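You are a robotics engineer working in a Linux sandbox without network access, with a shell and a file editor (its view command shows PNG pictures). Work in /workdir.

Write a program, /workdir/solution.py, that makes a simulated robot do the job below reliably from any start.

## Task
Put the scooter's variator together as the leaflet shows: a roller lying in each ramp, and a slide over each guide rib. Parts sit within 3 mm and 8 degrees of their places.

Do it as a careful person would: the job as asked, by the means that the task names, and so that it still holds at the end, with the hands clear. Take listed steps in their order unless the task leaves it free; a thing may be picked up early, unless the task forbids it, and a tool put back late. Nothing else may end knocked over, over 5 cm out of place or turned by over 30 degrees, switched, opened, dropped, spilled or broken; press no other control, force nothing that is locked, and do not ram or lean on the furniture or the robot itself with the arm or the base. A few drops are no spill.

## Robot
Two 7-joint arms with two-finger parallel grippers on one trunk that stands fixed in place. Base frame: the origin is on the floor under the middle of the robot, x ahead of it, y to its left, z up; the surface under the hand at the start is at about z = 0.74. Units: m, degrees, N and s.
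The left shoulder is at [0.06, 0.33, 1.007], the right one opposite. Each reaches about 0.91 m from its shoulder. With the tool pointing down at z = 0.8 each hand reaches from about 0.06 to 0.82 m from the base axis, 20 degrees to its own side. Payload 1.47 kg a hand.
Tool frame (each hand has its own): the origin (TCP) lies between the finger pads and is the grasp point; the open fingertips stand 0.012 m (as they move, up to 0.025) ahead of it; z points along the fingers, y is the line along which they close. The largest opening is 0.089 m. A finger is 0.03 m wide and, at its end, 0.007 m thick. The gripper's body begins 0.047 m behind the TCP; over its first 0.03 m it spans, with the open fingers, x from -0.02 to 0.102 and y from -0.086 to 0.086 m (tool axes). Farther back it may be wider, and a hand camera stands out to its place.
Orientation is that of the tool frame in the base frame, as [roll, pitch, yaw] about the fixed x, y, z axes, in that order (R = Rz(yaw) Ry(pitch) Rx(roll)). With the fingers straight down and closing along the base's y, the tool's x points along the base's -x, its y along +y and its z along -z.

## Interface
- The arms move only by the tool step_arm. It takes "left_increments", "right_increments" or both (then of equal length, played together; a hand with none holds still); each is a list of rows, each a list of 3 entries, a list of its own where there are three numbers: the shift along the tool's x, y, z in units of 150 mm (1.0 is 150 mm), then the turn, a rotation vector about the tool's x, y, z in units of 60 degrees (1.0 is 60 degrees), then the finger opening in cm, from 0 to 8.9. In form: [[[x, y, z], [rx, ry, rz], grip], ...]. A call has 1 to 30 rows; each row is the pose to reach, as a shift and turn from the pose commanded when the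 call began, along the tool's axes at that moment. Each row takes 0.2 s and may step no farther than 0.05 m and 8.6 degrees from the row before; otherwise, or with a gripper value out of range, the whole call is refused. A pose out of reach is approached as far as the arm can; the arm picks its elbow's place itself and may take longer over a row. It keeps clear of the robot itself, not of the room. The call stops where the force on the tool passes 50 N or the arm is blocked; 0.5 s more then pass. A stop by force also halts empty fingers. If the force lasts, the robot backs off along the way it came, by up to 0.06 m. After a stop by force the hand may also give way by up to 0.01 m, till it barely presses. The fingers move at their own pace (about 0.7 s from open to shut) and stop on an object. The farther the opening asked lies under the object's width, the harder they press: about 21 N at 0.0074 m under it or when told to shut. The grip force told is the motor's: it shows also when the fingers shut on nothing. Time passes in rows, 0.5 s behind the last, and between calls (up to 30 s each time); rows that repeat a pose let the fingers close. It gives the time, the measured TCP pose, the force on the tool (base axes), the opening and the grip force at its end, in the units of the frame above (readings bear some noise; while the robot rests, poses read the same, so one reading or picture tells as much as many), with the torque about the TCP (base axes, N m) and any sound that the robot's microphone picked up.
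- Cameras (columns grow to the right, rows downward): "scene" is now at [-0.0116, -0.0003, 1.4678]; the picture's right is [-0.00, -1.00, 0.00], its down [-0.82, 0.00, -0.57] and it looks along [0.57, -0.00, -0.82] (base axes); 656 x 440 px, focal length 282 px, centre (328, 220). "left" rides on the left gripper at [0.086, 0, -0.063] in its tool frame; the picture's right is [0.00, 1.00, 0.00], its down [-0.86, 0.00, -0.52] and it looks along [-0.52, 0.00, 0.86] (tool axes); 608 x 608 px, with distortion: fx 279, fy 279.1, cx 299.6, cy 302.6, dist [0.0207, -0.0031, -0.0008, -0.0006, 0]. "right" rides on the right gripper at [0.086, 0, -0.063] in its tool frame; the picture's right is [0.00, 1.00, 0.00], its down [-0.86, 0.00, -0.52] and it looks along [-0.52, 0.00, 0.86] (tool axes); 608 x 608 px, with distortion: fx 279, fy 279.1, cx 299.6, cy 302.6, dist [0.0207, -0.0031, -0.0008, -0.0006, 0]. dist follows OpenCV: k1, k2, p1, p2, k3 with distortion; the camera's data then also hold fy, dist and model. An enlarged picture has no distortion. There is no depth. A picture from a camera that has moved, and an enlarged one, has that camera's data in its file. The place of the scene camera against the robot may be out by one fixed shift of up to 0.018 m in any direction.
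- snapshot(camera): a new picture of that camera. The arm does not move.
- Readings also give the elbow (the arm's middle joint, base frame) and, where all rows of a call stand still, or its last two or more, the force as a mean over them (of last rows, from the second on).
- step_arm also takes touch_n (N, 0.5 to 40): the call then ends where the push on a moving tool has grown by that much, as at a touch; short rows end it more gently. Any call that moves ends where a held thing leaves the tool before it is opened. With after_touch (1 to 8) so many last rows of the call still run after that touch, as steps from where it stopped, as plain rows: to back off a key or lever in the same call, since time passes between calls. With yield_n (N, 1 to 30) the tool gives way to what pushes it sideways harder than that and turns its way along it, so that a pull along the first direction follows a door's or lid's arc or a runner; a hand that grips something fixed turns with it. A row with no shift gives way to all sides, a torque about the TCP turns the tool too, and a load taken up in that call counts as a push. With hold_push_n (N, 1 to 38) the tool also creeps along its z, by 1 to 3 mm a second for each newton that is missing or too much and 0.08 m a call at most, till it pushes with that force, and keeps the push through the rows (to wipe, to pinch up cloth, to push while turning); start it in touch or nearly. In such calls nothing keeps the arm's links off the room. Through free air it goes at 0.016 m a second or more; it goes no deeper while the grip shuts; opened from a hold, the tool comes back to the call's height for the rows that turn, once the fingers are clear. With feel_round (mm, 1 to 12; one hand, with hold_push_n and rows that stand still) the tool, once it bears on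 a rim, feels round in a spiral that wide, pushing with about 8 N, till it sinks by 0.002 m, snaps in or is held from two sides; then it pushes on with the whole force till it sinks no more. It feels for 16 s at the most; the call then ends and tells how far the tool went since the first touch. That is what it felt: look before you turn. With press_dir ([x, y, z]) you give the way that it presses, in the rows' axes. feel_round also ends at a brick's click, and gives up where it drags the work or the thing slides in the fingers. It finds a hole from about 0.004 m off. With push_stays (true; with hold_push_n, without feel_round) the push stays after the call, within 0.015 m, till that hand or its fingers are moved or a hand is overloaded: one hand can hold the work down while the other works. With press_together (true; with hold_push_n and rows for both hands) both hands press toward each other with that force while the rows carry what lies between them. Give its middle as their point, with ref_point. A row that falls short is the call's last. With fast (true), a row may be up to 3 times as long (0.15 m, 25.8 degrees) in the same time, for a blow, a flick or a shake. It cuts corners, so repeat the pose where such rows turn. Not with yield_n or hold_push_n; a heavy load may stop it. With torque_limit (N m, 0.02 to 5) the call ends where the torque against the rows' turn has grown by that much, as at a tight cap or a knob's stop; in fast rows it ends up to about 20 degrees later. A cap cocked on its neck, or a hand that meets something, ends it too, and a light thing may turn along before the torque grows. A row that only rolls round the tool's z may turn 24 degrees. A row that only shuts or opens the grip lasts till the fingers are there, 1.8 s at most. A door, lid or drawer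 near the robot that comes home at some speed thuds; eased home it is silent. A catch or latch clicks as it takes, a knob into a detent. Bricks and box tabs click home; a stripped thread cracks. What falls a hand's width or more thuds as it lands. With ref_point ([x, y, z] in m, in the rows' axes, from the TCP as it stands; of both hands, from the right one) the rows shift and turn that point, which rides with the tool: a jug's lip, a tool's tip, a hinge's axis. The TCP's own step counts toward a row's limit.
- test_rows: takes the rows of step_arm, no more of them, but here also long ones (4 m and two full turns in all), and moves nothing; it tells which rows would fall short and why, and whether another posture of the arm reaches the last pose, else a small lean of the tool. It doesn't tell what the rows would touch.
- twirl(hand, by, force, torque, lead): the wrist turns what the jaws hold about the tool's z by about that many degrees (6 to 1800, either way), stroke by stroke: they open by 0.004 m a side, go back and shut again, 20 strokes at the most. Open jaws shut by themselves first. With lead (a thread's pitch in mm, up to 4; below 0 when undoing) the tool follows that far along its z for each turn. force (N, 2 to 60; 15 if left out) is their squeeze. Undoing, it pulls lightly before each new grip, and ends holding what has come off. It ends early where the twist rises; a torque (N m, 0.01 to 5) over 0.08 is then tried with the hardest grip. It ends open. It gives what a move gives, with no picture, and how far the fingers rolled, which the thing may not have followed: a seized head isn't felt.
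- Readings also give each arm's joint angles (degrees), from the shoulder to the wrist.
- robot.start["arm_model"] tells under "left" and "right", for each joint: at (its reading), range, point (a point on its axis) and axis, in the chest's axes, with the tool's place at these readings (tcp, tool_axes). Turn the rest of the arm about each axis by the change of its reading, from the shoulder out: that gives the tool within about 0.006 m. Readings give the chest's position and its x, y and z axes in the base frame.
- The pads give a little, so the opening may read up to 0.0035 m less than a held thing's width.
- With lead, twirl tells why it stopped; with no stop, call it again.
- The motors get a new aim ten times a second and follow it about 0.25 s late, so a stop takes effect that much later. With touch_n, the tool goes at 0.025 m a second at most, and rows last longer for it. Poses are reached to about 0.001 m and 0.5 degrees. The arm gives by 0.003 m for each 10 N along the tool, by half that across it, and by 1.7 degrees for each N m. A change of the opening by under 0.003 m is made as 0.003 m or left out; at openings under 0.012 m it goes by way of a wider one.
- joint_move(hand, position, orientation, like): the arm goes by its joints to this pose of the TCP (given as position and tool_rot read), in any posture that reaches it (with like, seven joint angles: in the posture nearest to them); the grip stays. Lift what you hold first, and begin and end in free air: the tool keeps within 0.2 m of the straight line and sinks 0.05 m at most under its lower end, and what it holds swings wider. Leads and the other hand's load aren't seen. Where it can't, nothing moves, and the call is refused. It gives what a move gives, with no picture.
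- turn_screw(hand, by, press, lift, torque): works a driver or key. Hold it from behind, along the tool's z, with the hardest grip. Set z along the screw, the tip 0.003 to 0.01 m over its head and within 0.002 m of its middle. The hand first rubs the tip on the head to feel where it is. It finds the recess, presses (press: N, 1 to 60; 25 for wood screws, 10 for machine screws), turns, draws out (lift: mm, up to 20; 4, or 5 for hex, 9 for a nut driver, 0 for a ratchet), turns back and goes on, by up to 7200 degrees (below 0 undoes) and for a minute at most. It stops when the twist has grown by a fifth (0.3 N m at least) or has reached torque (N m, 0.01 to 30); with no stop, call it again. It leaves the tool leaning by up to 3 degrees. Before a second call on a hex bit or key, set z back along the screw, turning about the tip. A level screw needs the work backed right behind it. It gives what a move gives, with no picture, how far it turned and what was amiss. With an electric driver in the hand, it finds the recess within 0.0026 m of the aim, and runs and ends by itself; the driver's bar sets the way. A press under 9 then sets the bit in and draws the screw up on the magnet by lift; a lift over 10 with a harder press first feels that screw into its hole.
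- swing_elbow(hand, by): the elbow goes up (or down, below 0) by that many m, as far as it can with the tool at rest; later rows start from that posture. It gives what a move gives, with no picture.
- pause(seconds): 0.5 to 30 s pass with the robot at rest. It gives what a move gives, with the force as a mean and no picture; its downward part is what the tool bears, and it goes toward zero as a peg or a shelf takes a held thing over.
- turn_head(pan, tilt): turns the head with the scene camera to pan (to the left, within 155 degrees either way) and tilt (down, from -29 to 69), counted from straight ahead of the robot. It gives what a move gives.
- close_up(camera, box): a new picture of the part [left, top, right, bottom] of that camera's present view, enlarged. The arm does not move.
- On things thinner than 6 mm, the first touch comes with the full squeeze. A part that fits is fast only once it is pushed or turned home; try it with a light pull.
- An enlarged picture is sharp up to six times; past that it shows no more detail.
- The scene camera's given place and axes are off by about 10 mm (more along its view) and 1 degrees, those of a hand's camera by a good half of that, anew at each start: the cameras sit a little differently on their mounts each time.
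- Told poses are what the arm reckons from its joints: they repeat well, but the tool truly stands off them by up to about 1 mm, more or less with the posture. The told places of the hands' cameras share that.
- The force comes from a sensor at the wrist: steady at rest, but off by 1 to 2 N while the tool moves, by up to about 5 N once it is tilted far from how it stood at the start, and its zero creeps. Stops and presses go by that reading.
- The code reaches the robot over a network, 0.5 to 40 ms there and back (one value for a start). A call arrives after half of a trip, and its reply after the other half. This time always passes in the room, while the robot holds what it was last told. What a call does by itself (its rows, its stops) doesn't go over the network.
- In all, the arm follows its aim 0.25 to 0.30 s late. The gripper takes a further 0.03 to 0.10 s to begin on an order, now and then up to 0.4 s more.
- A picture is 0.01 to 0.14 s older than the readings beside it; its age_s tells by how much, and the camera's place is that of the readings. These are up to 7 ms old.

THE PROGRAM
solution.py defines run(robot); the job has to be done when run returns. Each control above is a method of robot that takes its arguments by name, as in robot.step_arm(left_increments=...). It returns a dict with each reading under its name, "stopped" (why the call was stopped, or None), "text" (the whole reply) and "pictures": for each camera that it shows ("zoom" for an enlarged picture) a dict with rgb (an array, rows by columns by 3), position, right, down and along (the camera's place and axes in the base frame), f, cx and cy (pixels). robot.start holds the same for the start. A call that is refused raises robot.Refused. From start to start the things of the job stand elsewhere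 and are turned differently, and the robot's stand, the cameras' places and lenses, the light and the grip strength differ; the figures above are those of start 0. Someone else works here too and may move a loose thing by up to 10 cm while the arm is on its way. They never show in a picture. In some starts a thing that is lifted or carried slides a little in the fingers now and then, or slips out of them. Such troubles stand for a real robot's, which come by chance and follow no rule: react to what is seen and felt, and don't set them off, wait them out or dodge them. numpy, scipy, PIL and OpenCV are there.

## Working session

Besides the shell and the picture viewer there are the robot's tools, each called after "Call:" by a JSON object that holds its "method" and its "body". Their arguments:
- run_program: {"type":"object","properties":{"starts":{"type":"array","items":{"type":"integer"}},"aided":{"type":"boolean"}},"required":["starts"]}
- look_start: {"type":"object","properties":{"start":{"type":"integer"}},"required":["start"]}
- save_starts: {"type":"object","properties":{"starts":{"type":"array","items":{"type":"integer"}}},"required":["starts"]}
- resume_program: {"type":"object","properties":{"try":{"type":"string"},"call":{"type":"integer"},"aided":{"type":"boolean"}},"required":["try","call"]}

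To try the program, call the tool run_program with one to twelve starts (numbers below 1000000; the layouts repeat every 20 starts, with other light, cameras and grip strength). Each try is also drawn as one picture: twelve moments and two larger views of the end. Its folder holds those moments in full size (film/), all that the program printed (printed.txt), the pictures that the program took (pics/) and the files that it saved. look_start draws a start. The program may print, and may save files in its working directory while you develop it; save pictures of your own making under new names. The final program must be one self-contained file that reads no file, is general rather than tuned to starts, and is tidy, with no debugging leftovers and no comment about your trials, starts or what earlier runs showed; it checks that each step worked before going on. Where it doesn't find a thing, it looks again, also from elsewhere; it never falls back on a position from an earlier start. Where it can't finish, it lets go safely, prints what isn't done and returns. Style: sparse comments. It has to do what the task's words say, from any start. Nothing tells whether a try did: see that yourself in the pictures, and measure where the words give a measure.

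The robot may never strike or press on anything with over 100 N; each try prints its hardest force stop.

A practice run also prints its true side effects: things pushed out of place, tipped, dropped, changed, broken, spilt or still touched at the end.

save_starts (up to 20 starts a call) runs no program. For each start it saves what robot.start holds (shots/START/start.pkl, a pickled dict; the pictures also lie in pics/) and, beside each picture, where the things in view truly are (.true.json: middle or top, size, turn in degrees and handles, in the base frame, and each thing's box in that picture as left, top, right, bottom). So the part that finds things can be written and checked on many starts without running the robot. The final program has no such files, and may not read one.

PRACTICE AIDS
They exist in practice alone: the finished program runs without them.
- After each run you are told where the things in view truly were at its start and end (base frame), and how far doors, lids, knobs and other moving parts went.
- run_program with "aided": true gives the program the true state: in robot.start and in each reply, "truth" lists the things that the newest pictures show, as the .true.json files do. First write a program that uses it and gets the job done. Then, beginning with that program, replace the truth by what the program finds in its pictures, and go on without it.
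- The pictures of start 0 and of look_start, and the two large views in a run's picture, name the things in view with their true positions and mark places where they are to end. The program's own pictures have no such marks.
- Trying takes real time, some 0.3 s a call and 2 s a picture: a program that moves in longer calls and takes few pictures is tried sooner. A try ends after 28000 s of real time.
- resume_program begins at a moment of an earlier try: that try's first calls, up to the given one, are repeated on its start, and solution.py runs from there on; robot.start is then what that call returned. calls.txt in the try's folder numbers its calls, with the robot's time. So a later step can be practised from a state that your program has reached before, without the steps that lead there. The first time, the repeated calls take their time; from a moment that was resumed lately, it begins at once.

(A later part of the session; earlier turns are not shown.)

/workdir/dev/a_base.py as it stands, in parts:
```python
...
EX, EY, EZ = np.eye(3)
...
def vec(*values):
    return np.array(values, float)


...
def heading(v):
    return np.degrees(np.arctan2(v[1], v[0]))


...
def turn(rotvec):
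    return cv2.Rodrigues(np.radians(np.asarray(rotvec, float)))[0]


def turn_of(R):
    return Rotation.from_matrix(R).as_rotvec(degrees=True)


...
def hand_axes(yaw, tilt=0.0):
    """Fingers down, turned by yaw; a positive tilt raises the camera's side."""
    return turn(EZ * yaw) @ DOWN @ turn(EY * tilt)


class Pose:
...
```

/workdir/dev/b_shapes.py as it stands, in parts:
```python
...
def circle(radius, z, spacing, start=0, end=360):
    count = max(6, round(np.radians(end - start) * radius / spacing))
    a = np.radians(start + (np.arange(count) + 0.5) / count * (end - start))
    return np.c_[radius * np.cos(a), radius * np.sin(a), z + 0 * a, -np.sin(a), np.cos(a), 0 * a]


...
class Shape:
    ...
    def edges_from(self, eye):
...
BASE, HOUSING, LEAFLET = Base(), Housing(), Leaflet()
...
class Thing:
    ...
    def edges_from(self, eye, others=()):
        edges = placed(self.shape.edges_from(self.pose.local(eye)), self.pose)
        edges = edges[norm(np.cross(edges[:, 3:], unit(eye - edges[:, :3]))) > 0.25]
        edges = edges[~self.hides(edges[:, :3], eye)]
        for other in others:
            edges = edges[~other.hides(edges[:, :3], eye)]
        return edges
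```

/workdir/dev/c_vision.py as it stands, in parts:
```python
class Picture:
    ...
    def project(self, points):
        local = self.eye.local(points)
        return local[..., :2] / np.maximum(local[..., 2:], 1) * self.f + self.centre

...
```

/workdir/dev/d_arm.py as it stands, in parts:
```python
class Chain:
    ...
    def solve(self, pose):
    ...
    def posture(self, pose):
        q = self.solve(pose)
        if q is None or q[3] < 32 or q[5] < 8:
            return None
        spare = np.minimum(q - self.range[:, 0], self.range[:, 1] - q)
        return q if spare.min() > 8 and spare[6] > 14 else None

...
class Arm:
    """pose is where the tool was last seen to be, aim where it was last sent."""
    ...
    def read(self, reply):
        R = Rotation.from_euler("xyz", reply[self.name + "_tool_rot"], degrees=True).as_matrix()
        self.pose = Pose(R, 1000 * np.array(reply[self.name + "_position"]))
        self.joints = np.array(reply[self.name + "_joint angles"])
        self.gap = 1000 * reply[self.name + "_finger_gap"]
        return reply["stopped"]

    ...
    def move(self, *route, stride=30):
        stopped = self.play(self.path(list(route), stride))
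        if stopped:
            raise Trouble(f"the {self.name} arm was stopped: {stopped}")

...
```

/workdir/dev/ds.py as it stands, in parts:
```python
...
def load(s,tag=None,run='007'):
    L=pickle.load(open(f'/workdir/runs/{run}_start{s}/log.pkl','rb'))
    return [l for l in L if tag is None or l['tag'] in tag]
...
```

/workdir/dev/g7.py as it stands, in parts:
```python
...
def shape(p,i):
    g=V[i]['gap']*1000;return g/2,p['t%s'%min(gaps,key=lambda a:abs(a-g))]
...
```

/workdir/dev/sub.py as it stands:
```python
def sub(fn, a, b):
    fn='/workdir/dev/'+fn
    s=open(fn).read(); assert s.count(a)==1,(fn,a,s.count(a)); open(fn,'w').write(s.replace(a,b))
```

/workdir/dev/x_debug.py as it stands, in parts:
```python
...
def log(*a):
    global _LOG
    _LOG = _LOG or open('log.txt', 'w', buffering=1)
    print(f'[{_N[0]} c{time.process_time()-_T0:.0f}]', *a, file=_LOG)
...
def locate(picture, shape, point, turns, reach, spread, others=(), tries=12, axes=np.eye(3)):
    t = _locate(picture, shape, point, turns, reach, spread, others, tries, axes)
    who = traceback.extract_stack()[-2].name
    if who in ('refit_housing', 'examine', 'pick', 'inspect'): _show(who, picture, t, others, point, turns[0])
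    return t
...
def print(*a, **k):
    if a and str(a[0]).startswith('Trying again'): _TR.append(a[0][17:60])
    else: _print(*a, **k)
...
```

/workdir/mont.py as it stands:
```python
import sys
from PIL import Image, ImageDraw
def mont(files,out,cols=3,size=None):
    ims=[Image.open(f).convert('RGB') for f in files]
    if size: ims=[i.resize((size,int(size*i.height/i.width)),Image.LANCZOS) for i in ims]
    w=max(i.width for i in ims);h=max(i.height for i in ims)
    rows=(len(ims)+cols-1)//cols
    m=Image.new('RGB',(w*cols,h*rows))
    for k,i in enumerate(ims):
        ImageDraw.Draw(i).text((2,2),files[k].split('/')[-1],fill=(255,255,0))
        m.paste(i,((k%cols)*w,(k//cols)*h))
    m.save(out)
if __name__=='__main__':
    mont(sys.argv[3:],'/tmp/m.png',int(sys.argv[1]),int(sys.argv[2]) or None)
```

```bash
cd /workdir; cat > tr.sh <<'E'
#!/bin/bash
# tr.sh run [max troubles] [before] [after]
grep -m ${2:-3} -B ${3:-4} -A ${4:-0} -E "TROUBLE" runs/$1/log.txt | cut -c1-190
E
chmod +x tr.sh; ./tr.sh 010_start0 6 4; grep -E "^ *(20[0-9]|1[0-9][0-9]) " runs/010_start0/calls.txt | head -3 | cut -c1-300
```

```text
[80 c61] set_opening 6 gap14.0 F[0.4, 0.6, 1.7] sq15.0
[82 c61]     inspect s0.83 c0.6 d [-0.5 -0.1 -0.3] [-0.  0. -0.]
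[82 c61] inspect held [-12.5  -0.1  25.9]
[82 c61]   plan put a roller down cost3.5 0.0s [530.5 -46.  813.5] yaw-120 tilt0 roll0 seatTrue clr1.9
[83 c61] TROUBLE the right arm was stopped: the hand fell short
[84 c61] set_opening 6 gap14.0 F[-1.7, 0.6, 6.3] sq15.6
[85 c61]     inspect s0.74 c0.3 d [-0.2 -0.3 -0.6] [ 0. -0. -0.]
[85 c61] inspect held [-12.9  -0.1  26.5]
[85 c61]   plan put a roller down cost14.5 0.0s [349.   -4.1 775.2] yaw-80 tilt0 roll-0 seatFalse clr10.4
[86 c61] TROUBLE the right arm was stopped: the hand fell short
--
[193 c96]   plan take a roller cost9.2 4.4s left [519.5  61.6 774.8] yaw-186 tilt-0 roll-0 w14 open19 clr2.0
[195 c96]     pick s0.96 c1.0 d [-0.2 -0.9  0.3] [-0.   0.   0.1]
[197 c96]   STOP stopped in row 4 (left hand): the force on the tool changed by as much as was asked; the commanded pose now lies on the row's line, as far along as th
[197 c96] feel left18.9 err[ 0.1 -1.1 18.9] F[-0.4, 0.3, 0.2] q[ 67.  32. -40. 112.  29.  46.   5.]
[198 c96] TROUBLE the fingers met something beside a roller
--
[200 c102]   plan take a roller cost10.6 4.7s left [519.3  60.8 774.3] yaw-6 tilt0 roll0 w14 open19 clr1.5
[202 c102]     pick s0.92 c1.0 d [ 1.4 -0.7  0.3] [-0.   0.   0.6]
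[204 c102]   STOP stopped in row 3 (left hand): the force on the tool changed by as much as was asked; the commanded pose now lies on the row's line, as far along as th
[204 c102] feel left19.4 err[ 0.7 -0.3 19.4] F[-0.9, 0.5, 0.6] q[  39.   26.   -9.  113.    6.   42. -159.]
[205 c102] TROUBLE the fingers met something beside a roller
--
[301 c133]     examine Slide [430.4  35.2 748.3] up[0.0, 0.0, 1.0] yaw-103 s0.95 c1.0 d [-0.   0.9  0. ] 
[301 c134]   plan take a slide cost2.5 1.0s right [430.6  36.1 774.3] yaw77 tilt-0 roll-0 w17.7 open29.7 clr6.0
[304 c134]     pick s0.90 c0.7 d [ 0.4 -0.9 -0.4] [ 0.  -0.  -0.1]
[306 c134] feel left7.0 err[ 0.7 -2.1  6.6] F[0.0, 0.0, -0.1] q[ 176.  -39. -127.  114.  -42.   48.  175.]
[307 c134] TROUBLE the fingers met something beside a slide
--
[309 c135]     examine Slide [431.5  35.  747.6] up[-0.02, 0.0, 1.0] yaw-104 s0.92 c0.8 d [ 1.1 -0.3 -0.6] 
[309 c136]   plan take a slide cost2.9 1.2s right [433.8  44.5 773.7] yaw76 tilt-0 roll0 w17.7 open29.7 clr4.1
[311 c136]     pick s0.93 c0.9 d [-0.2 -0.7 -0.3] [ 0.  -0.   0.2]
[313 c136] feel left21.2 err[ 1.2 -1.2 21.1] F[-0.5, 0.1, -0.3] q[ 176.  -40. -126.  112.  -41.   50.  175.]
[314 c136] TROUBLE the fingers met something beside a slide
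100 245.2 s step_arm
101 245.2 s close_up
102 246.4 s step_arm
```

```bash
cd /workdir; grep -E "^\[(7[0-9]|8[6-9]|9[0-9]) " runs/010_start0/log.txt | cut -c1-190; grep STOP runs/010_start0/log.txt | head -1; python3 - <<'E'
import pickle
d=pickle.load(open('/workdir/shots/0/start.pkl','rb'))
for s in ('left','right'):
    m=d['arm_model'][s]; print(s,m['range']); print(m['at']); print(m['point']); print(m['axis'])
E
cd runs/010_start0;  python3 ../../mont.py 5 300 f07* f08* f09[0-4]*
```

```text
[72 c55]     confirm s0.93 c1.0 d [ 0. -0.  0.] [0.4 0.2 0. ]
[72 c55] note Sleeve r0.04 a-90.0 z29.24 zaxis-88.4/0.4 yaw0.0 SEATED
[72 c55]   plan look there cost6.9 0.0s right [560.1  18.5 872.9] yaw0 tilt0 roll0
[74 c56]     refit_h s0.82  d [ 0.2  0.6 -0.8] [ 0.  -0.1 -0.2]
[75 c57]     examine Roller [581.7  18.5 756.8] up[0.0, 1.0, -0.0] yaw19 s0.88 c1.0 d [-0.8 -0.   0.7] 
[75 c61]   plan take a roller cost7.3 3.6s right [593.   22.4 782.3] yaw-161 tilt0 roll0 w14 open22 clr2.7
[77 c61]     pick s0.96 c1.0 d [0.  1.1 0. ] [-0.  -0.  -0.2]
[79 c61] feel left0.0 err[ 0.3 -0.8  0.9] F[0.0, -0.1, 0.1] q[ 63.  55. -43.  80.  40.  61.  -6.]
[86 c61] TROUBLE the right arm was stopped: the hand fell short
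[87 c61] set_opening 6 gap14.0 F[0.1, 0.0, -0.1] sq15.1
[88 c61]     inspect s0.70 c1.0 d [ 0.1 -1.5 -1.7] [-0. -0. -0.]
[88 c61]     inspect s0.70 c1.0 d [ 0.1 -1.5 -1.7] [-0. -0. -0.]
[88 c61] inspect held [-14.4  -0.3  28.1]
[88 c61]   plan put a roller down cost14.0 0.0s [344.2  -4.2 776.9] yaw-60 tilt0 roll-0 seatFalse clr12.1
[90 c61]     inspect s0.70 c1.0 d [ 0.  -0.1 -0.1] [-0. -0. -0.]
[90 c61]     inspect s0.70 c1.0 d [ 0. -0. -0.] [-0. -0. -0.]
[90 c61] inspect held [-14.4  -0.3  28.2]
[90 c62]   plan put a roller down cost14.0 0.0s [344.2  -4.2 776.9] yaw-60 tilt0 roll-0 seatFalse clr12.1
[92 c62] feel left0.0 err[-0.4  0.4  0.9] F[0.1, 0.3, -0.2] q[ 85.  16. -34. 136.  17.  31. -84.]
[93 c62] set_opening 18 gap18.4 F[-0.1, -0.1, 0.0] sq0.1
[95 c62]   plan look there cost5.2 0.0s right [340.    2.6 865.6] yaw-60 tilt0 roll0
[97 c62]     examine Roller [350.4 -15.1 748.6] up[-0.0, 1.0, 0.0] yaw120 s0.85 c1.0 d [-0.8  1.7 -0.2] 
[97 c62]   plan look there cost5.2 0.0s right [339.2   4.3 865.5] yaw-60 tilt0 roll0
[99 c62]     examine Roller [350.1 -15.  748.3] up[-0.0, 1.0, -0.0] yaw120 s0.87 c1.0 d [-0.3  0.  -0.3] 
[99 c66]   plan take a roller cost4.8 3.7s right [350.1 -15.  772.7] yaw-60 tilt0 roll-0 w14 open26 clr6.0
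[197 c96]   STOP stopped in row 4 (left hand): the force on the tool changed by as much as was asked; the commanded pose now lies on the row's line, as far along as th
left [[-175.0, 175.0], [-116.0, 118.0], [-175.0, 175.0], [-3.0, 181.0], [-175.0, 175.0], [-95.0, 178.0], [-175.0, 175.0]]
[50.9, -8.85, -21.78, 118.66, -3.42, 69.5, -149.4]
[[0.06, 0.33, 0.0], [0.06, 0.33, 0.0], [0.0316, 0.365, 0.2895], [0.0771, 0.3399, 0.297], [0.3791, 0.1669, 0.2501], [0.3791, 0.1669, 0.2501], [0.4446, 0.1281, 0.1533]]
[[0.0, 0.0, -1.0], [0.7761, 0.6307, 0.0], [0.097, -0.1194, -0.9881], [0.4895, 0.8701, -0.0571], [-0.8069, 0.4768, 0.3486], [0.5083, 0.8612, -0.0012], [-0.0009, 0.0019, 1.0]]
right [[-175.0, 175.0], [-116.0, 118.0], [-175.0, 175.0], [-3.0, 181.0], [-175.0, 175.0], [-95.0, 178.0], [-175.0, 175.0]]
[78.07, -25.45, -47.21, 123.76, -19.03, 74.91, -141.11]
[[0.06, -0.33, 0.0], [0.06, -0.33, 0.0], [0.034, -0.4532, 0.2646], [0.0783, -0.4296, 0.2799], [0.3664, -0.2297, 0.2619], [0.3664, -0.2297, 0.2619], [0.4257, -0.1819, 0.165]]
[[0.0, 0.0, 1.0], [-0.9784, 0.2067, 0.0], [-0.0888, -0.4204, 0.903], [-0.5277, 0.7887, 0.3153], [0.7517, 0.6065, -0.2591], [-0.6278, 0.7783, 0.0004], [0.0007, 0.0011, -1.0]]
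```

View /tmp/m.png

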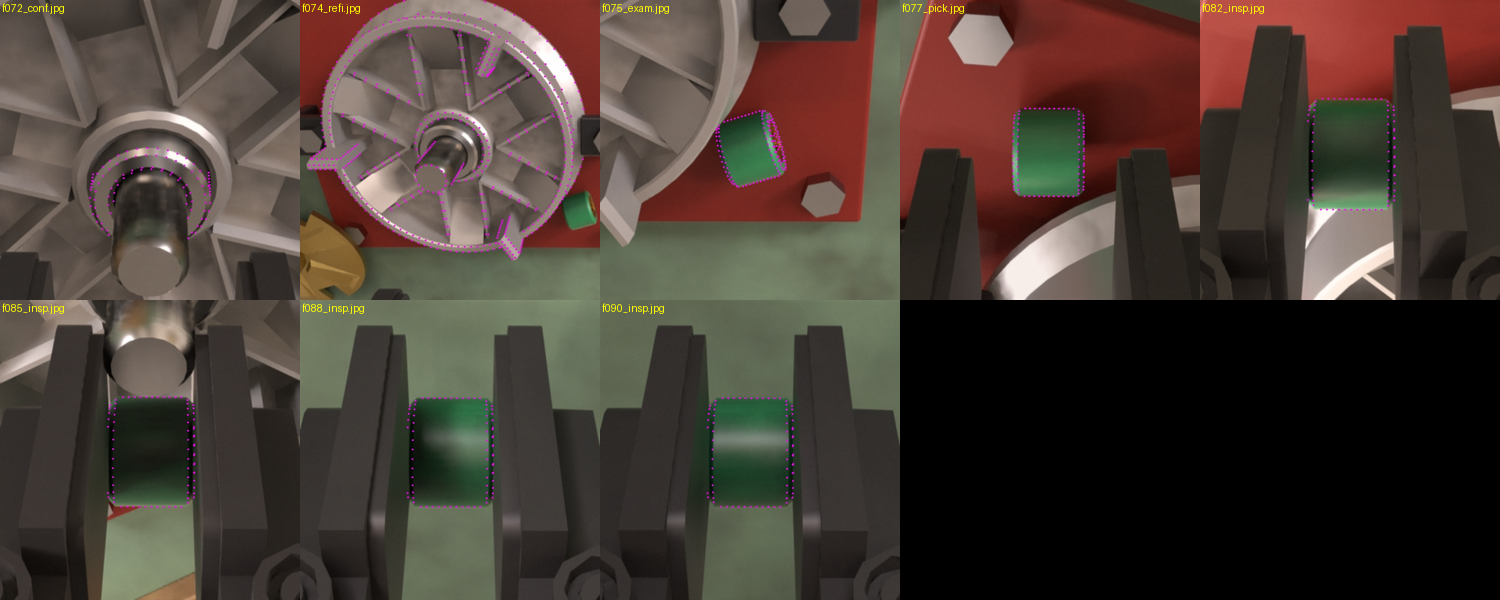

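```bash
cd /workdir; grep -A5 survey runs/010_start0/log.txt | head -6; grep -E "^\[(19[0-3]|20[5-9]|21[0-5]) " runs/010_start0/log.txt | cut -c1-190; cd runs/010_start0;  python3 ../../mont.py 4 400 f193* f195* f200* f202* 
```

```text
[38 c39] survey 
   Leaflet [691.  -35.  741.9] up[0.88, -0.0, 0.47] yaw0 s0.83
   Base [537.2 -34.8 739.8] up[-0.0, -0.0, 1.0] yaw90 s0.00
   Board [ 497.8 -235.7  739.8] up[0.0, 0.0, 1.0] yaw-84 s0.89
   Board [518.4 168.3 739.8] up[0.0, -0.0, 1.0] yaw91 s0.77
   Slide [419.7 -66.6 748.3] up[-0.0, 0.0, 1.0] yaw49 s0.88
[191 c91]     confirm s0.91 c1.0 d [0.4 0.5 0.2] [ 0.  -0.1  0.2]
[191 c91] note Roller r25.79 a-88.8 z39.37 zaxis-179.8/90.1 yaw-89.8 SEATED
[191 c91]   plan look there cost6.2 0.0s left [542.9  41.8 866.1] yaw-240 tilt0 roll0
[193 c92]     examine Roller [531.4  60.4 748.1] up[-0.0, 1.0, -0.02] yaw-6 s0.83 c1.0 d [-0.4 -0.7 -1.2] 
[193 c96]   plan take a roller cost9.2 4.4s left [519.5  61.6 774.8] yaw-186 tilt-0 roll-0 w14 open19 clr2.0
[205 c102] TROUBLE the fingers met something beside a roller
[205 c102]   plan look there cost6.2 0.0s left [508.9  59.5 865.6] yaw0 tilt0 roll0
[207 c103]     refit_h s0.76  d [ 0.7 -0.7  0.3] [ 0.  -0.1  0. ]
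[208 c103]     examine Roller [532.8  59.  748.8] up[-0.0, 1.0, 0.0] yaw175 s0.89 c1.0 d [ 1.5 -0.5  0. ] 
[208 c112]   plan take a roller cost17.3 8.4s left [533.9  70.9 767. ] yaw85 tilt0 roll0 w18 open30 clr2.5
[210 c112]     pick s0.89 c1.0 d [-0.7  1.  -0. ] [ 0.  -0.  -0.1]
[212 c112] feel left0.0 err[-0.1 -0.3  0. ] F[-0.2, -0.3, -0.2] q[ 47.  32. -20. 112.  16.  40. -78.]
[213 c112] set_opening 10 gap17.6 F[-0.1, -0.4, -0.3] sq13.2
[215 c112]     inspect s0.93 c1.0 d [-0.1 -0.8  0.1] [ 0.2 -0.  -0. ]
[215 c112] inspect held [12.8  0.1 18.2]
[215 c112]   plan put a roller down cost14.5 0.0s [359.5  65.  766.9] yaw50 tilt0 roll-0 seatFalse clr2.1
```

View /tmp/m.png

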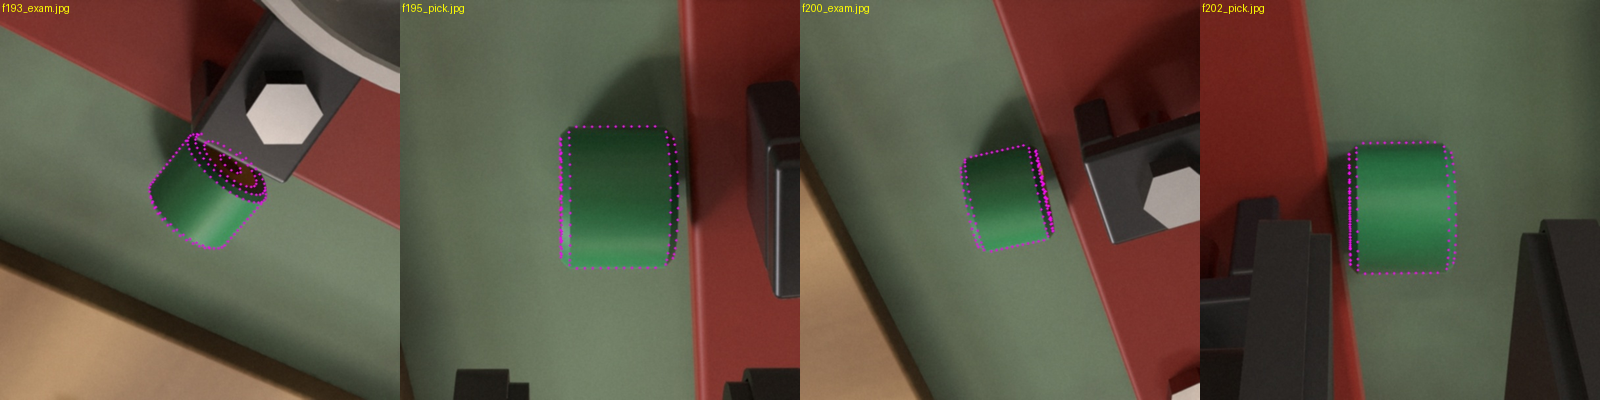

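```bash
cd /workdir/dev; cat > L.py <<'E'
import json, glob, os, sys, pickle
D=os.path.dirname(os.path.abspath(__file__))
for _f in 'a_base b_shapes c_vision d_arm e_plan f_task'.split(): exec(compile(open(f'{D}/{_f}.py').read(),_f+'.py','exec'))
np.set_printoptions(suppress=True, precision=1, linewidth=200)
def pic(path, corr=None, white=(190,175,155)):
    path=path[:-4] if path.endswith('.png') else path
    d=json.load(open(path+'.json')); d['rgb']=cv2.imread(path+'.png')[...,::-1]
    return Picture(d, corr or Pose(), vec(*white))
def draw(p, things, others=(), s=1):
    im=cv2.resize(np.clip(p.rgb[...,::-1],0,255).astype('u1'),None,fx=s,fy=s,interpolation=cv2.INTER_CUBIC)
    for t in things:
        for u,v in np.clip((p.project(t.edges_from(p.eye.p,[o for o in others if o is not t])[:,:3])+.5)*s-.5,-99,9999): cv2.circle(im,(int(u*16),int(v*16)),22,(255,0,255),-1,cv2.LINE_AA,4)
    return im
def mont(ims, cols, size, out='/tmp/m.png'):
    ims=[cv2.resize(i,(size,size*i.shape[0]//i.shape[1]),interpolation=cv2.INTER_AREA) for i in ims]
    ims+= [0*ims[0]]*(-len(ims)%cols)
    cv2.imwrite(out,np.vstack([np.hstack(ims[i:i+cols]) for i in range(0,len(ims),cols)]))
E
cat ../runs/010_start0/pics/022_zoom.json | head -c 500; ls ../runs/010_start0/pics | grep png | head -12 | tr '\n' ' '
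cat > u1.py <<'E'
from L import *
ims=[]
for f in sorted(glob.glob('../runs/010_start0/pics/0[234]*zoom.png')):
    p=pic(f)
    if p.size[0]!=p.size[1]: continue
    h=max((locate(p,HOUSING,vec(537,-35,740+dz),HOUSING.turns,30,(20,20,20,5,5,5),tries=4) for dz in (-12,0,12)),key=lambda t:t.score)
    print(f,h.score,h.pose.p,heading(h.pose.R[:,0]),p.f)
    if h.score>.7:
        b=Thing(BASE,h.pose@Pose(turn(EZ*60)))
        im=draw(p,[h,b],[h,b],4)
        for sg in (1,-1):
            u,v=(p.project(b.pose(vec(sg*68,0,22)))*4).astype(int)
            im2=cv2.copyMakeBorder(im,400,400,400,400,0); ims.append(im2[v+200:v+600,u+200:u+600])
mont(ims,4,400)
E
python3 u1.py
```

```text
{"position": [0.4296, -0.0786, 0.9609], "right": [-0.3418, 0.9398, -0.0032], "down": [0.8055, 0.2947, 0.5142], "along": [0.4841, 0.1732, -0.8577], "f": 629.0, "cx": 282.8, "cy": 310.5, "age_s": 0.064}000_left.png 000_right.png 000_scene.png 005_scene.png 006_zoom.png 016_zoom.png 020_zoom.png 022_zoom.png 034_zoom.png 038_zoom.png 040_zoom.png 043_scene.png ../runs/010_start0/pics/020_zoom.png 0.0 [537. -35. 728.] 0.0 413.5
../runs/010_start0/pics/022_zoom.png 0.8111328494957754 [529.7 -30.3 743.1] 30.278680308838343 629.0
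../runs/010_start0/pics/034_zoom.png 0.0 [537. -35. 728.] 0.0 817.6
../runs/010_start0/pics/038_zoom.png 0.6991975867958885 [537.2 -37.5 729.9] 30.1654161058813 413.5
../runs/010_start0/pics/040_zoom.png 0.7865962283750467 [536.2 -31.3 727. ] 29.99392905398153 678.5
```

View /tmp/m.png

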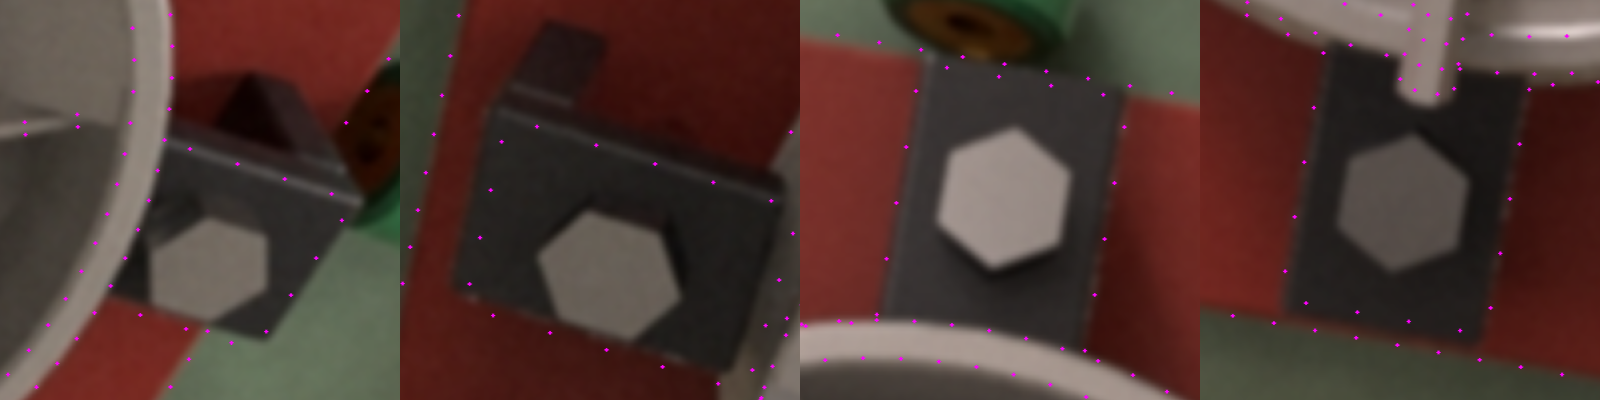

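```bash
cd /workdir; for r in 009_start1 010_start0 010_start3; do head -8 runs/$r/calls.txt | tr '\n' ';'; echo; grep -v -E "step_arm|close_up" runs/$r/calls.txt | tr '\n' ';'; echo; done; grep -h -o -E "^\[[0-9]+|q\[.*\]" <(grep feel runs/010_start3/log.txt) | paste - - | tr -s ' ' | tr '\n' ';'; ./tr.sh 010_start3 3 7
```

```text
1 4.2 s step_arm;2 7.3 s step_arm;3 8.4 s turn_head;4 8.5 s snapshot;5 8.6 s close_up;6 20.0 s step_arm;7 26.6 s step_arm;8 31.1 s step_arm;
3 8.4 s turn_head;4 8.5 s snapshot;33 98.7 s snapshot;
1 4.2 s step_arm;2 7.9 s step_arm;3 8.9 s turn_head;4 9.0 s snapshot;5 9.0 s close_up;6 21.1 s step_arm;7 27.7 s step_arm;8 32.2 s step_arm;
3 8.9 s turn_head;4 9.0 s snapshot;32 99.4 s snapshot;
1 4.2 s step_arm;2 7.9 s step_arm;3 9.2 s turn_head;4 9.2 s snapshot;5 9.2 s close_up;6 21.6 s step_arm;7 28.1 s step_arm;8 32.6 s step_arm;
3 9.2 s turn_head;4 9.2 s snapshot;32 99.9 s snapshot;
[47	q[ 19. 37. 16. 96. -12. 48. -104.];[58	q[ 28. 42. 17. 85. -13. 54. -86.];[68	q[ 22. -3. 12. 159. 2. 24. -122.];[76	q[ 32. 40. 8. 86. -7. 54. -78.];[86	q[ 38. 14. 11. 137. -6. 30. -2.];[94	q[42. 37. 1. 91. -1. 52. 43.];[109	q[ 29. 32. 10. 106. -8. 42. -6.];[117	q[ 30. 37. 12. 92. -9. 52. -14.];[127	q[ -3. 39. 26. 100. -23. 46. -141.];[134	q[ -18. -7. 31. 164. 9. 23. -156.];[152	q[ 45. 50. 31. 86. -49. 48. -101.];[159	q[ -6. 93. 64. 115. -34. -18. -65.];[166	q[ 64. 64. 17. 72. -52. 116. 157.];[257	q[ 67. 60. 17. 81. -61. 107. 154.];[95 c64] set_opening 18 gap17.9 F[-0.2, 0.0, -0.3] sq0.0
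[98 c64]     confirm s0.93 c1.0 d [ 0.2  0.3 -0.1] [-0.8 -0.   0.5]
[98 c64] note Roller r25.79 a149.4 z39.09 zaxis60.5/90.8 yaw150.5 SEATED
[98 c64]   plan look there cost5.7 0.0s left [435.7 -11.6 866.6] yaw-180 tilt0 roll0
[100 c65]     examine Roller [414.5 -10.  748.2] up[0.0, 1.0, -0.02] yaw22 s0.88 c1.0 d [ 1.1  1.6 -1.5] 
[100 c70]   plan take a roller cost4.6 5.2s left [414.5 -10.  772.5] yaw-158 tilt0 roll0 w14 open26 clr6.0
[102 c70]     pick s0.00 c0.0 d [0. 0. 0.] [-88.8 -17.1 -17.1]
[102 c70] TROUBLE a roller is no longer where it was
--
[164 c114] inspect held [-8.6  0.  26.5]
[164 c114]   plan put a roller down cost15.9 0.0s [341.2  44.4 763.9] yaw-245 tilt75 roll-0 seatFalse clr3.7
[166 c114]   STOP stopped in row 7 (right hand): the force on the tool changed by as much as was asked; the commanded pose now lies on the row's line, as far along as t
[166 c114] feel left10.5 err[ 0.5  0.  10.5] F[-0.2, 0.8, 0.6] q[ 64.  64.  17.  72. -52. 116. 157.]
[168 c114]     inspect s0.90 c1.0 d [-0. -0. -0.] [ 0.  0. -0.]
[168 c114] inspect held [-8.6  0.  26.5]
[168 c114]   plan put a roller down cost16.9 0.1s [327.8 169.3 763.9] yaw-185 tilt75 roll-0 seatFalse clr3.7
[169 c114] TROUBLE the right arm was stopped: the hand fell short
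[170 c114] set_opening 10 gap17.7 F[0.4, 0.3, -0.5] sq20.0
[171 c114]     inspect s0.86 c1.0 d [0. 0. 0.] [ 0.  0. -0.]
[171 c114] inspect held [-8.6  0.  26.5]
[171 c114]   plan put a roller down cost16.8 0.1s [327.8 169.3 763.9] yaw-185 tilt75 roll-0 seatFalse clr3.7
[172 c114] TROUBLE the right arm was stopped: the hand fell short
```

```bash
cd /workdir; grep -E "^\[(1[45][0-9]|16[0-4]|25[6-9]) " runs/010_start3/log.txt | cut -c1-190; ls runs/010_start3/film
```

```text
[141 c94]     examine Roller [350.8 274.8 746.3] up[-0.0, 0.0, 1.0] yaw-90 s0.91 c1.0 d [0.  0.  0.1] 
[141 c110]   plan take a roller cost22.7 15.9s right [336.1 269.9 769.5] yaw18 tilt-15 roll0 w18 open30 clr2.6
[141 c111]   plan get there cost4.2 0.7s 3 z882
[150 c111]     pick s0.93 c1.0 d [-0.6  0.2  0.1] [-0.  0.  0.]
[152 c111] feel left0.0 err[0.6 0.5 0.4] F[-0.1, 0.3, 0.4] q[  45.   50.   31.   86.  -49.   48. -101.]
[153 c111] set_opening 10 gap17.7 F[-0.3, 0.2, 0.1] sq19.7
[155 c111]     inspect s0.80 c1.0 d [ 0.4  0.2 -0.7] [-0.4  1.2 -0. ]
[155 c111] inspect held [-9.2  0.  27.2]
[155 c111]   plan put a roller down cost16.1 0.1s [353.  251.8 765.1] yaw-85 tilt74 roll0 seatFalse clr4.7
[157 c112]     inspect s0.84 c1.0 d [ 0.1 -0.6  0.9] [-0.9 -0.1 -0. ]
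[157 c112] inspect held [-8.5  0.  26.4]
[157 c112]   plan put a roller down cost16.2 0.1s [353.  252.2 763.9] yaw-85 tilt75 roll-0 seatFalse clr2.7
[159 c112]   STOP stopped in row 4 (right hand): the arm was blocked (forearm on something outside); the commanded pose is now the measured one
[159 c112] feel left26.3 err[ 0.6  0.8 26.2] F[-0.5, 0.8, 0.3] q[ -6.  93.  64. 115. -34. -18. -65.]
[161 c112]     inspect s0.89 c1.0 d [-0.  0. -0.] [ 0.  0. -0.]
[161 c112] inspect held [-8.5  0.  26.4]
[161 c112]   plan put a roller down cost17.1 0.1s [341.2  44.3 763.9] yaw-245 tilt75 roll-0 seatFalse clr3.7
[161 c114]   plan get there cost4.7 1.8s 4 z804
[164 c114]     inspect s0.89 c1.0 d [ 0. -0. -0.] [ 0.1  0.  -0. ]
[164 c114] inspect held [-8.6  0.  26.5]
[164 c114]   plan put a roller down cost15.9 0.0s [341.2  44.4 763.9] yaw-245 tilt75 roll-0 seatFalse clr3.7
[256 c120] TROUBLE the right arm was stopped: the hand fell short
[256 c120] TROUBLE too many attempts have failed
[257 c120]   STOP stopped in row 16 (right hand): the force on the tool changed by as much as was asked; the commanded pose now lies on the row's line, as far along as 
[257 c120] feel left5.4 err[0.  0.4 5.4] F[0.8, 0.2, 0.8] q[ 67.  60.  17.  81. -61. 107. 154.]
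[258 c120] set_opening 24 gap23.7 F[0.8, 0.6, 0.6] sq0.0
[259 c120] TROUBLE the right arm was stopped: the hand fell short
00_0s.png
01_22s.png
02_58s.png
03_78s.png
04_100s.png
05_164s.png
06_193s.png
07_242s.png
08_287s.png
09_359s.png
10_449s.png
11_515s.png
```

View /workdir/runs/010_start3/film.png

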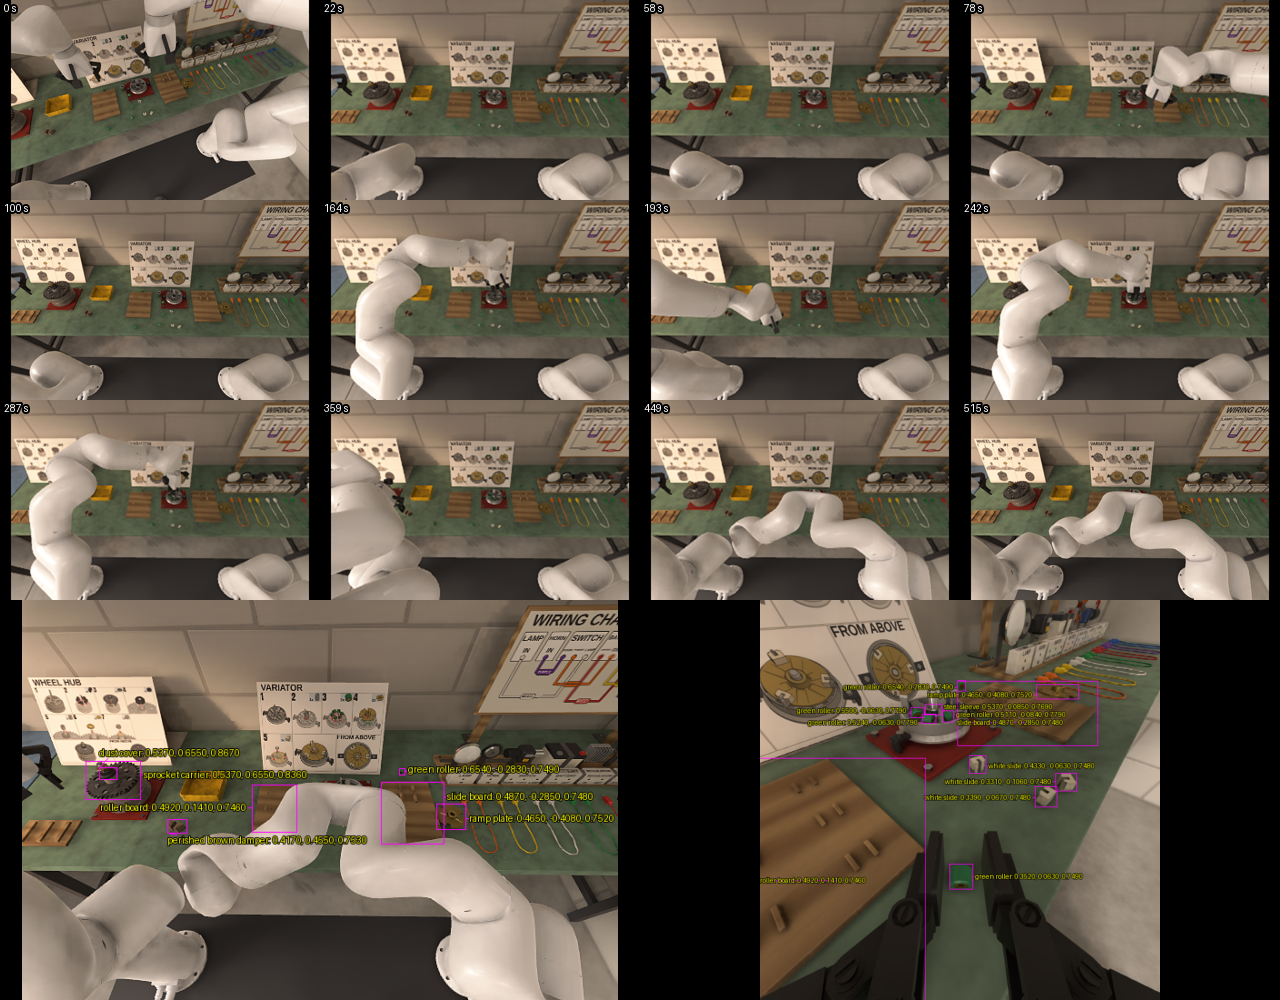

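```bash
cd /workdir/dev; cat > e1.py <<'E'

np.set_printoptions(suppress=True, precision=1, linewidth=200)
import pickle
def run(robot):
    arms=[Arm(robot,'left',1),Arm(robot,'right',-1)]
    def jm(arm,P,q):
        a=Rotation.from_matrix(P.R).as_euler('xyz',degrees=True)
        try:
            o=robot.joint_move(hand=arm.name,position=(P.p/1000).tolist(),orientation=a.tolist(),**({'like':[float(v) for v in q]} if q is not None else {}))
            arm.read(o); arm.aim=P
            print('jm',o['t'],'want',q,'got',arm.joints,'err',arm.pose.p-P.p,turn_of(arm.pose.R@P.R.T),o['stopped'])
        except robot.Refused as e: print('refused',q,str(e)[:400])
    for arm in arms:
        arm.move(arm.parking); print(arm.joints)
        q=arm.chain.solve(arm.aim); print(q, arm.chain.posture(arm.aim))
        jm(arm,arm.aim,q)
    arm=arms[0]
    for P in [Pose(hand_axes(150),(480,100,950)),Pose(hand_axes(30),(480,100,950)),Pose(hand_axes(270),(400,-50,900)),Pose(hand_axes(160,60),(450,200,900)),Pose(hand_axes(160,-30),(450,200,900))]:
        jm(arm,P,arm.chain.solve(P))
    arm.move(Pose(hand_axes(20),(450,100,900))); print(arm.joints)
    for by in (0.3,-0.05,0.3):
        try:
            o=robot.swing_elbow(hand='left',by=by); arm.read(o); print('swing',o['t'],arm.joints,arm.pose.p-arm.aim.p,o['stopped'])
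        except robot.Refused as e: print('refused',e)
    o=robot.test_rows(left_increments=[[[0,0,0],[0,0,2],8.9],[[0,0,0],[0,0,4],8.9]]); print({k:v for k,v in o.items() if k not in('pictures',) and 'left' not in k and 'right' not in k})
E
cat a_base.py b_shapes.py c_vision.py d_arm.py e1.py > ../solution.py
```

```text
(no output)
```

Call:
{"method": "run_program", "body": {"starts": [4], "aided": true}}

```text
start 4: the program ran to its end; ended at 40 s after 14 calls; force stops 0; side effects: none; picture: runs/011_start4/film.png
truly, at the start (base frame, m): green roller middle [0.73, 0.162, 0.749], turned -38.0 degrees; green roller middle [0.512, -0.008, 0.749], turned -177.0 degrees; green roller middle [0.75, 0.272, 0.749], turned 45.0 degrees; green roller middle [0.524, 0.108, 0.749], turned -119.0 degrees; green roller middle [0.674, 0.009, 0.757], turned 64.0 degrees; green roller middle [0.756, 0.345, 0.749], turned 7.0 degrees; steel sleeve middle [0.545, -0.272, 0.759], turned 83.0 degrees; ramp plate middle [0.724, -0.153, 0.756], turned -179.0 degrees; white slide middle [0.672, 0.119, 0.756], turned 40.0 degrees; white slide middle [0.42, -0.164, 0.748], turned -108.0 degrees; white slide middle [0.617, -0.248, 0.748], turned 141.0 degrees; roller board middle [0.587, 0.265, 0.746], turned -90.0 degrees; slide board middle [0.587, -0.135, 0.748], turned -90.0 degrees; orange lead middle [0.519, -0.342, 0.742]
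truly, at the end (base frame, m): green roller middle [0.73, 0.162, 0.749], turned -38.0 degrees; green roller middle [0.512, -0.008, 0.749], turned -177.0 degrees; green roller middle [0.75, 0.272, 0.749], turned 45.0 degrees; green roller middle [0.524, 0.108, 0.749], turned -119.0 degrees; green roller middle [0.674, 0.009, 0.757], turned 64.0 degrees; green roller middle [0.756, 0.345, 0.749], turned 7.0 degrees; steel sleeve middle [0.545, -0.272, 0.759], turned 83.0 degrees; ramp plate middle [0.724, -0.153, 0.756], turned -179.0 degrees; white slide middle [0.672, 0.119, 0.756], turned 40.0 degrees; white slide middle [0.42, -0.164, 0.748], turned -108.0 degrees; white slide middle [0.617, -0.248, 0.748], turned 141.0 degrees; roller board middle [0.587, 0.265, 0.746], turned -90.0 degrees; slide board middle [0.587, -0.135, 0.748], turned -90.0 degrees; yellow lead middle [0.519, -0.458, 0.742]; leaflet middle [0.882, 0.075, 0.873], turned -90.0 degrees; orange lead middle [0.519, -0.342, 0.742]
 its end (1 is at the shoulder); short by 0.0 m and 22.0 degrees; another posture of the arm reaches the last pose)', 'truth': [{'name': 'green roller', 'centre': [0.73, 0.162, 0.749], 'size': [0.018, 0.014, 0.018], 'yaw': -38.0, 'tilt': 0, 'foot_top_z': [0.74, 0.758]}, {'name': 'green roller', 'centre': [0.512, -0.008, 0.749], 'size': [0.018, 0.014, 0.018], 'yaw': -177.0, 'tilt': 0, 'foot_top_z': [0.74, 0.758]}, {'name': 'green roller', 'centre': [0.75, 0.272, 0.749], 'size': [0.018, 0.014, 0.018], 'yaw': 45.0, 'tilt': 0, 'foot_top_z': [0.74, 0.758]}, {'name': 'green roller', 'centre': [0.524, 0.108, 0.749], 'size': [0.018, 0.014, 0.018], 'yaw': -119.0, 'tilt': 0, 'foot_top_z': [0.74, 0.758]}, {'name': 'green roller', 'centre': [0.674, 0.009, 0.757], 'size': [0.018, 0.014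, 0.018], 'yaw': 64.0, 'tilt': 0, 'foot_top_z': [0.748, 0.766]}, {'name': 'green roller', 'centre': [0.756, 0.345, 0.749], 'size': [0.018, 0.014, 0.018], 'yaw': 7.0, 'tilt': 0, 'foot_top_z': [0.74, 0.758]}, {'name': 'steel sleeve', 'centre': [0.545, -0.272, 0.759], 'size': [0.024, 0.023, 0.038], 'yaw': 83.0, 'tilt': 0, 'foot_top_z': [0.74, 0.778]}, {'name': 'ramp plate', 'centre': [0.724, -0.153, 0.756], 'size': [0.091, 0.092, 0.014], 'yaw': -179.0, 'tilt': 11, 'foot_top_z': [0.739, 0.773]}, {'name': 'white slide', 'centre': [0.672, 0.119, 0.756], 'size': [0.012, 0.018, 0.017], 'yaw': 40.0, 'tilt': 0, 'foot_top_z': [0.748, 0.765]}, {'name': 'white slide', 'centre': [0.42, -0.164, 0.748], 'size': [0.012, 0.018, 0.017], 'yaw': -108.0, 'tilt': 0, 'foot_top_z': [0.74, 0.757]}, {'name': 'white slide', 'centre': [0.617, -0.248, 0.748], 'size': [0.012, 0.018, 0.017], 'yaw': 141.0, 'tilt': 0, 'foot_top_z': [0.74, 0.757]}, {'name': 'roller board', 'centre': [0.587, 0.265, 0.746], 'size': [0.15, 0.2, 0.012], 'yaw': -90.0, 'tilt': 0, 'foot_top_z': [0.74, 0.752]}, {'name': 'slide board', 'centre': [0.587, -0.135, 0.748], 'size': [0.16, 0.24, 0.017], 'yaw': -90.0, 'tilt': 0, 'foot_top_z': [0.74, 0.757]}, {'name': 'yellow lead', 'centre': [0.519, -0.458, 0.742], 'corners': [[0.448, -0.44, 0.742], [0.449, -0.475, 0.742], [0.609, -0.482, 0.746], [0.609, -0.434, 0.746]], 'top_z': 0.746}, {'name': 'leaflet', 'centre': [0.882, 0.075, 0.873], 'size': [0.42, 0.193, 0.265], 'yaw': -90.0, 'tilt': 0, 'foot_top_z': [0.74, 1.005]}, {'name': 'orange lead', 'centre': [0.519, -0.342, 0.742], 'corners': [[0.448, -0.324, 0.742], [0.449, -0.359, 0.742], [0.609, -0.366, 0.746], [0.609, -0.318, 0.746]], 'top_z': 0.746}]}
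```

```bash
cd /workdir; cut -c1-600 runs/011_start4/printed.txt
```

```text
[   7.4  -40.8  -36.8  128.1  -23.2   86.7 -140.8]
[ -45.   -30.1    0.   129.3   -0.    80.8 -165. ] None
jm 5.5 want [ -45.   -30.1    0.   129.3   -0.    80.8 -165. ] got [ -41.7  -30.1   -2.6  129.3   -1.3   80.7 -163.8] err [-0.2  0.2 -0.2] [-0.1 -0.1 -0.1] None
[  24.5  -50.9  -44.5  126.7  -33.1   94.  -129.7]
[ -45.   -30.1    0.   129.3   -0.    80.8 -165. ] None
jm 11.5 want [ -45.   -30.1    0.   129.3   -0.    80.8 -165. ] got [ -41.8  -30.1   -2.4  129.4   -1.3   80.7 -163.7] err [ 0.1  0.2 -0.6] [-0.1  0.   0.1] None
jm 15.5 want [ 28.7   2.7   0.  116.6  -0.   60.7  -1.3] got [ 19.7   2.8   9.2 116.6  -0.6  60.6  -0.8] err [ 0.2 -0.6  0.2] [ 0. -0.  0.] None
jm 18.6 want [  28.7    2.7    0.   116.6   -0.    60.7 -121.3] got [  16.6    2.7   12.2  116.8   -0.5   60.5 -121. ] err [-0.3  0.1 -0.2] [-0.1  0.  -0.1] None
jm 24.4 want [ 48.2  11.6   0.  114.1  -0.   54.3 138.2] got [ 46.4  11.5   1.9 114.1  -0.2  54.3 138.3] err [-0.1  0.4  0.2] [-0.1  0.1 -0. ] None
jm 27.8 want [ 15.9   3.1   0.  174.5  -4.2 -57.7   0.2] got [ 20.5   3.2  -4.9 174.6  -4.8 -57.8   0.5] err [-0.4 -0.3 -0.4] [ 0.  -0.  -0.2] None
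jm 31.4 want [ 18.8  17.5   0.  105.   -0.6  87.5  -1. ] got [ 20.1  17.5  -1.4 105.   -0.3  87.5  -1.1] err [ 0.2 -0.4  0.2] [ 0.1 -0.   0.1] None
[  17.3    1.6   13.3  126.8   -0.7   51.8 -128.7]
swing 36.8 [  17.3    1.6   13.3  126.8   -0.7   51.8 -128.7] [-0.1  0.3  0.1] None
swing 39.0 [-52.6  34.9  91.7 124.5 -39.9  63.  -99.8] [0.  0.2 0.5] None
swing 40.2 [ -50.1   10.    82.6  126.7  -12.6   52.6 -119.9] [-0.3 -0.2  0.1] None
{'stopped': None, 'text': 'left hand would fall short: row 1, 2 (row 1: joint 7 at its end (1 is at the shoulder); short by 0.0 m and 22.0 degrees; another posture of the arm reaches the last pose)', 'truth': [{'name': 'green roller', 'centre': [0.73, 0.162, 0.749], 'size': [0.018, 0.014, 0.018], 'yaw': -38.0, 'tilt': 0, 'foot_top_z': [0.74, 0.758]}, {'name': 'green roller', 'centre': [0.512, -0.008, 0.749], 'size': [0.018, 0.014, 0.018], 'yaw': -177.0, 'tilt': 0, 'foot_top_z': [0.74, 0.758]}, {'name': 'green roller', 'centre': [0.75, 0.272, 0.749], 'size': [0.018, 0.014, 0.018], 'yaw': 45.0, 
```

```bash
cd /workdir; grep -m1 -B14 "LOOSE" runs/010_start9/log.txt | cut -c1-170; echo; grep -n -E "TROUBLE|LOOSE|STOP|SOUND" runs/010_start4/log.txt | head -12 | cut -c1-220
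```

```text
[96 c62] inspect held [-0.4  0.1 24.4]
[96 c62]   plan put a roller down cost4.9 0.0s [550.2 137.6 813.4] yaw-120 tilt-0 roll0 seatTrue clr1.8
[98 c62]     inspect s0.93 c1.0 d [0.  0.  0.1] [ 0. -0.  0.]
[98 c62] inspect held [-0.4  0.1 24.3]
[99 c62]     refit_h s0.76  d [ 1.1 -0.5 -0.5] [ 0. -0.  0.]
[99 c62]   plan put a roller down cost3.0 0.0s [551.2 137.4 813.1] yaw-120 tilt0 roll0 seatTrue clr1.8
[101 c62]   STOP stopped in row 6 (left hand): the force on the tool changed by as much as was asked; the commanded pose now lies on the row's line, as far along as th
[101 c62] feel left1.5 err[ 0.3 -0.1  1.5] F[-0.5, -0.1, 0.4] q[ 48.  25. -28. 114.  17.  45.  70.]
[102 c62] set_opening 18 gap18.0 F[0.1, 0.1, 0.4] sq0.0
[105 c63]     confirm s0.40 c1.0 d [-0.  -0.1  0. ] [0.1 0.1 1.4]
[105 c63]   plan look there cost6.0 0.0s left [562.3 156.4 894.7] yaw-120 tilt0 roll0
[107 c63]     refit_h s0.85  d [ 1.1 -0.6 -0.2] [ 0. -0. -0.]
[108 c63]     confirm s0.38 c1.0 d [-0.1 -0.1  0. ] [0.  0.1 0.8]
[108 c64]     examine Roller [552.6 136.5 781.9] up[-0.0, 0.96, 0.29] yaw-120 s0.93 c1.0 d [ 1.5 -0.5  4.1] 
[108 c64] note Roller r26.44 a26.8 z43.11 zaxis120.1/72.9 yaw-149.9 LOOSE

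79:[100 c77]   STOP stopped in row 11 (left hand): the force on the tool changed by as much as was asked; the commanded pose now lies on the row's line, as far along as t
104:[126 c86] note Roller r26.70 a-152.3 z42.15 zaxis-60.1/76.8 yaw29.9 LOOSE
109:[129 c88] note Roller r26.80 a-152.6 z41.62 zaxis-60.3/76.9 yaw29.7 LOOSE
115:[136 c92] TROUBLE the fingers missed a roller
146:[167 c99]   STOP stopped in row 11 (left hand): the held thing left the tool; the commanded pose is now the measured one
147:[167 c99]   SOUND thud
148:[167 c99] TROUBLE the left arm was stopped: stopped in row 11 (left hand): the held thing left the tool; the commanded pose is now the measured one
193:[213 c117] note Roller r26.51 a-86.0 z43.82 zaxis179.9/52.0 yaw-90.1 LOOSE
198:[216 c119] note Roller r26.53 a-85.9 z43.81 zaxis179.9/52.0 yaw-90.1 LOOSE
200:[216 c129] TROUBLE found no way to take a roller
222:[237 c135] note Roller r26.32 a-84.7 z44.44 zaxis180.0/52.2 yaw-90.1 LOOSE
224:[237 c145] TROUBLE found no way to take a roller
```

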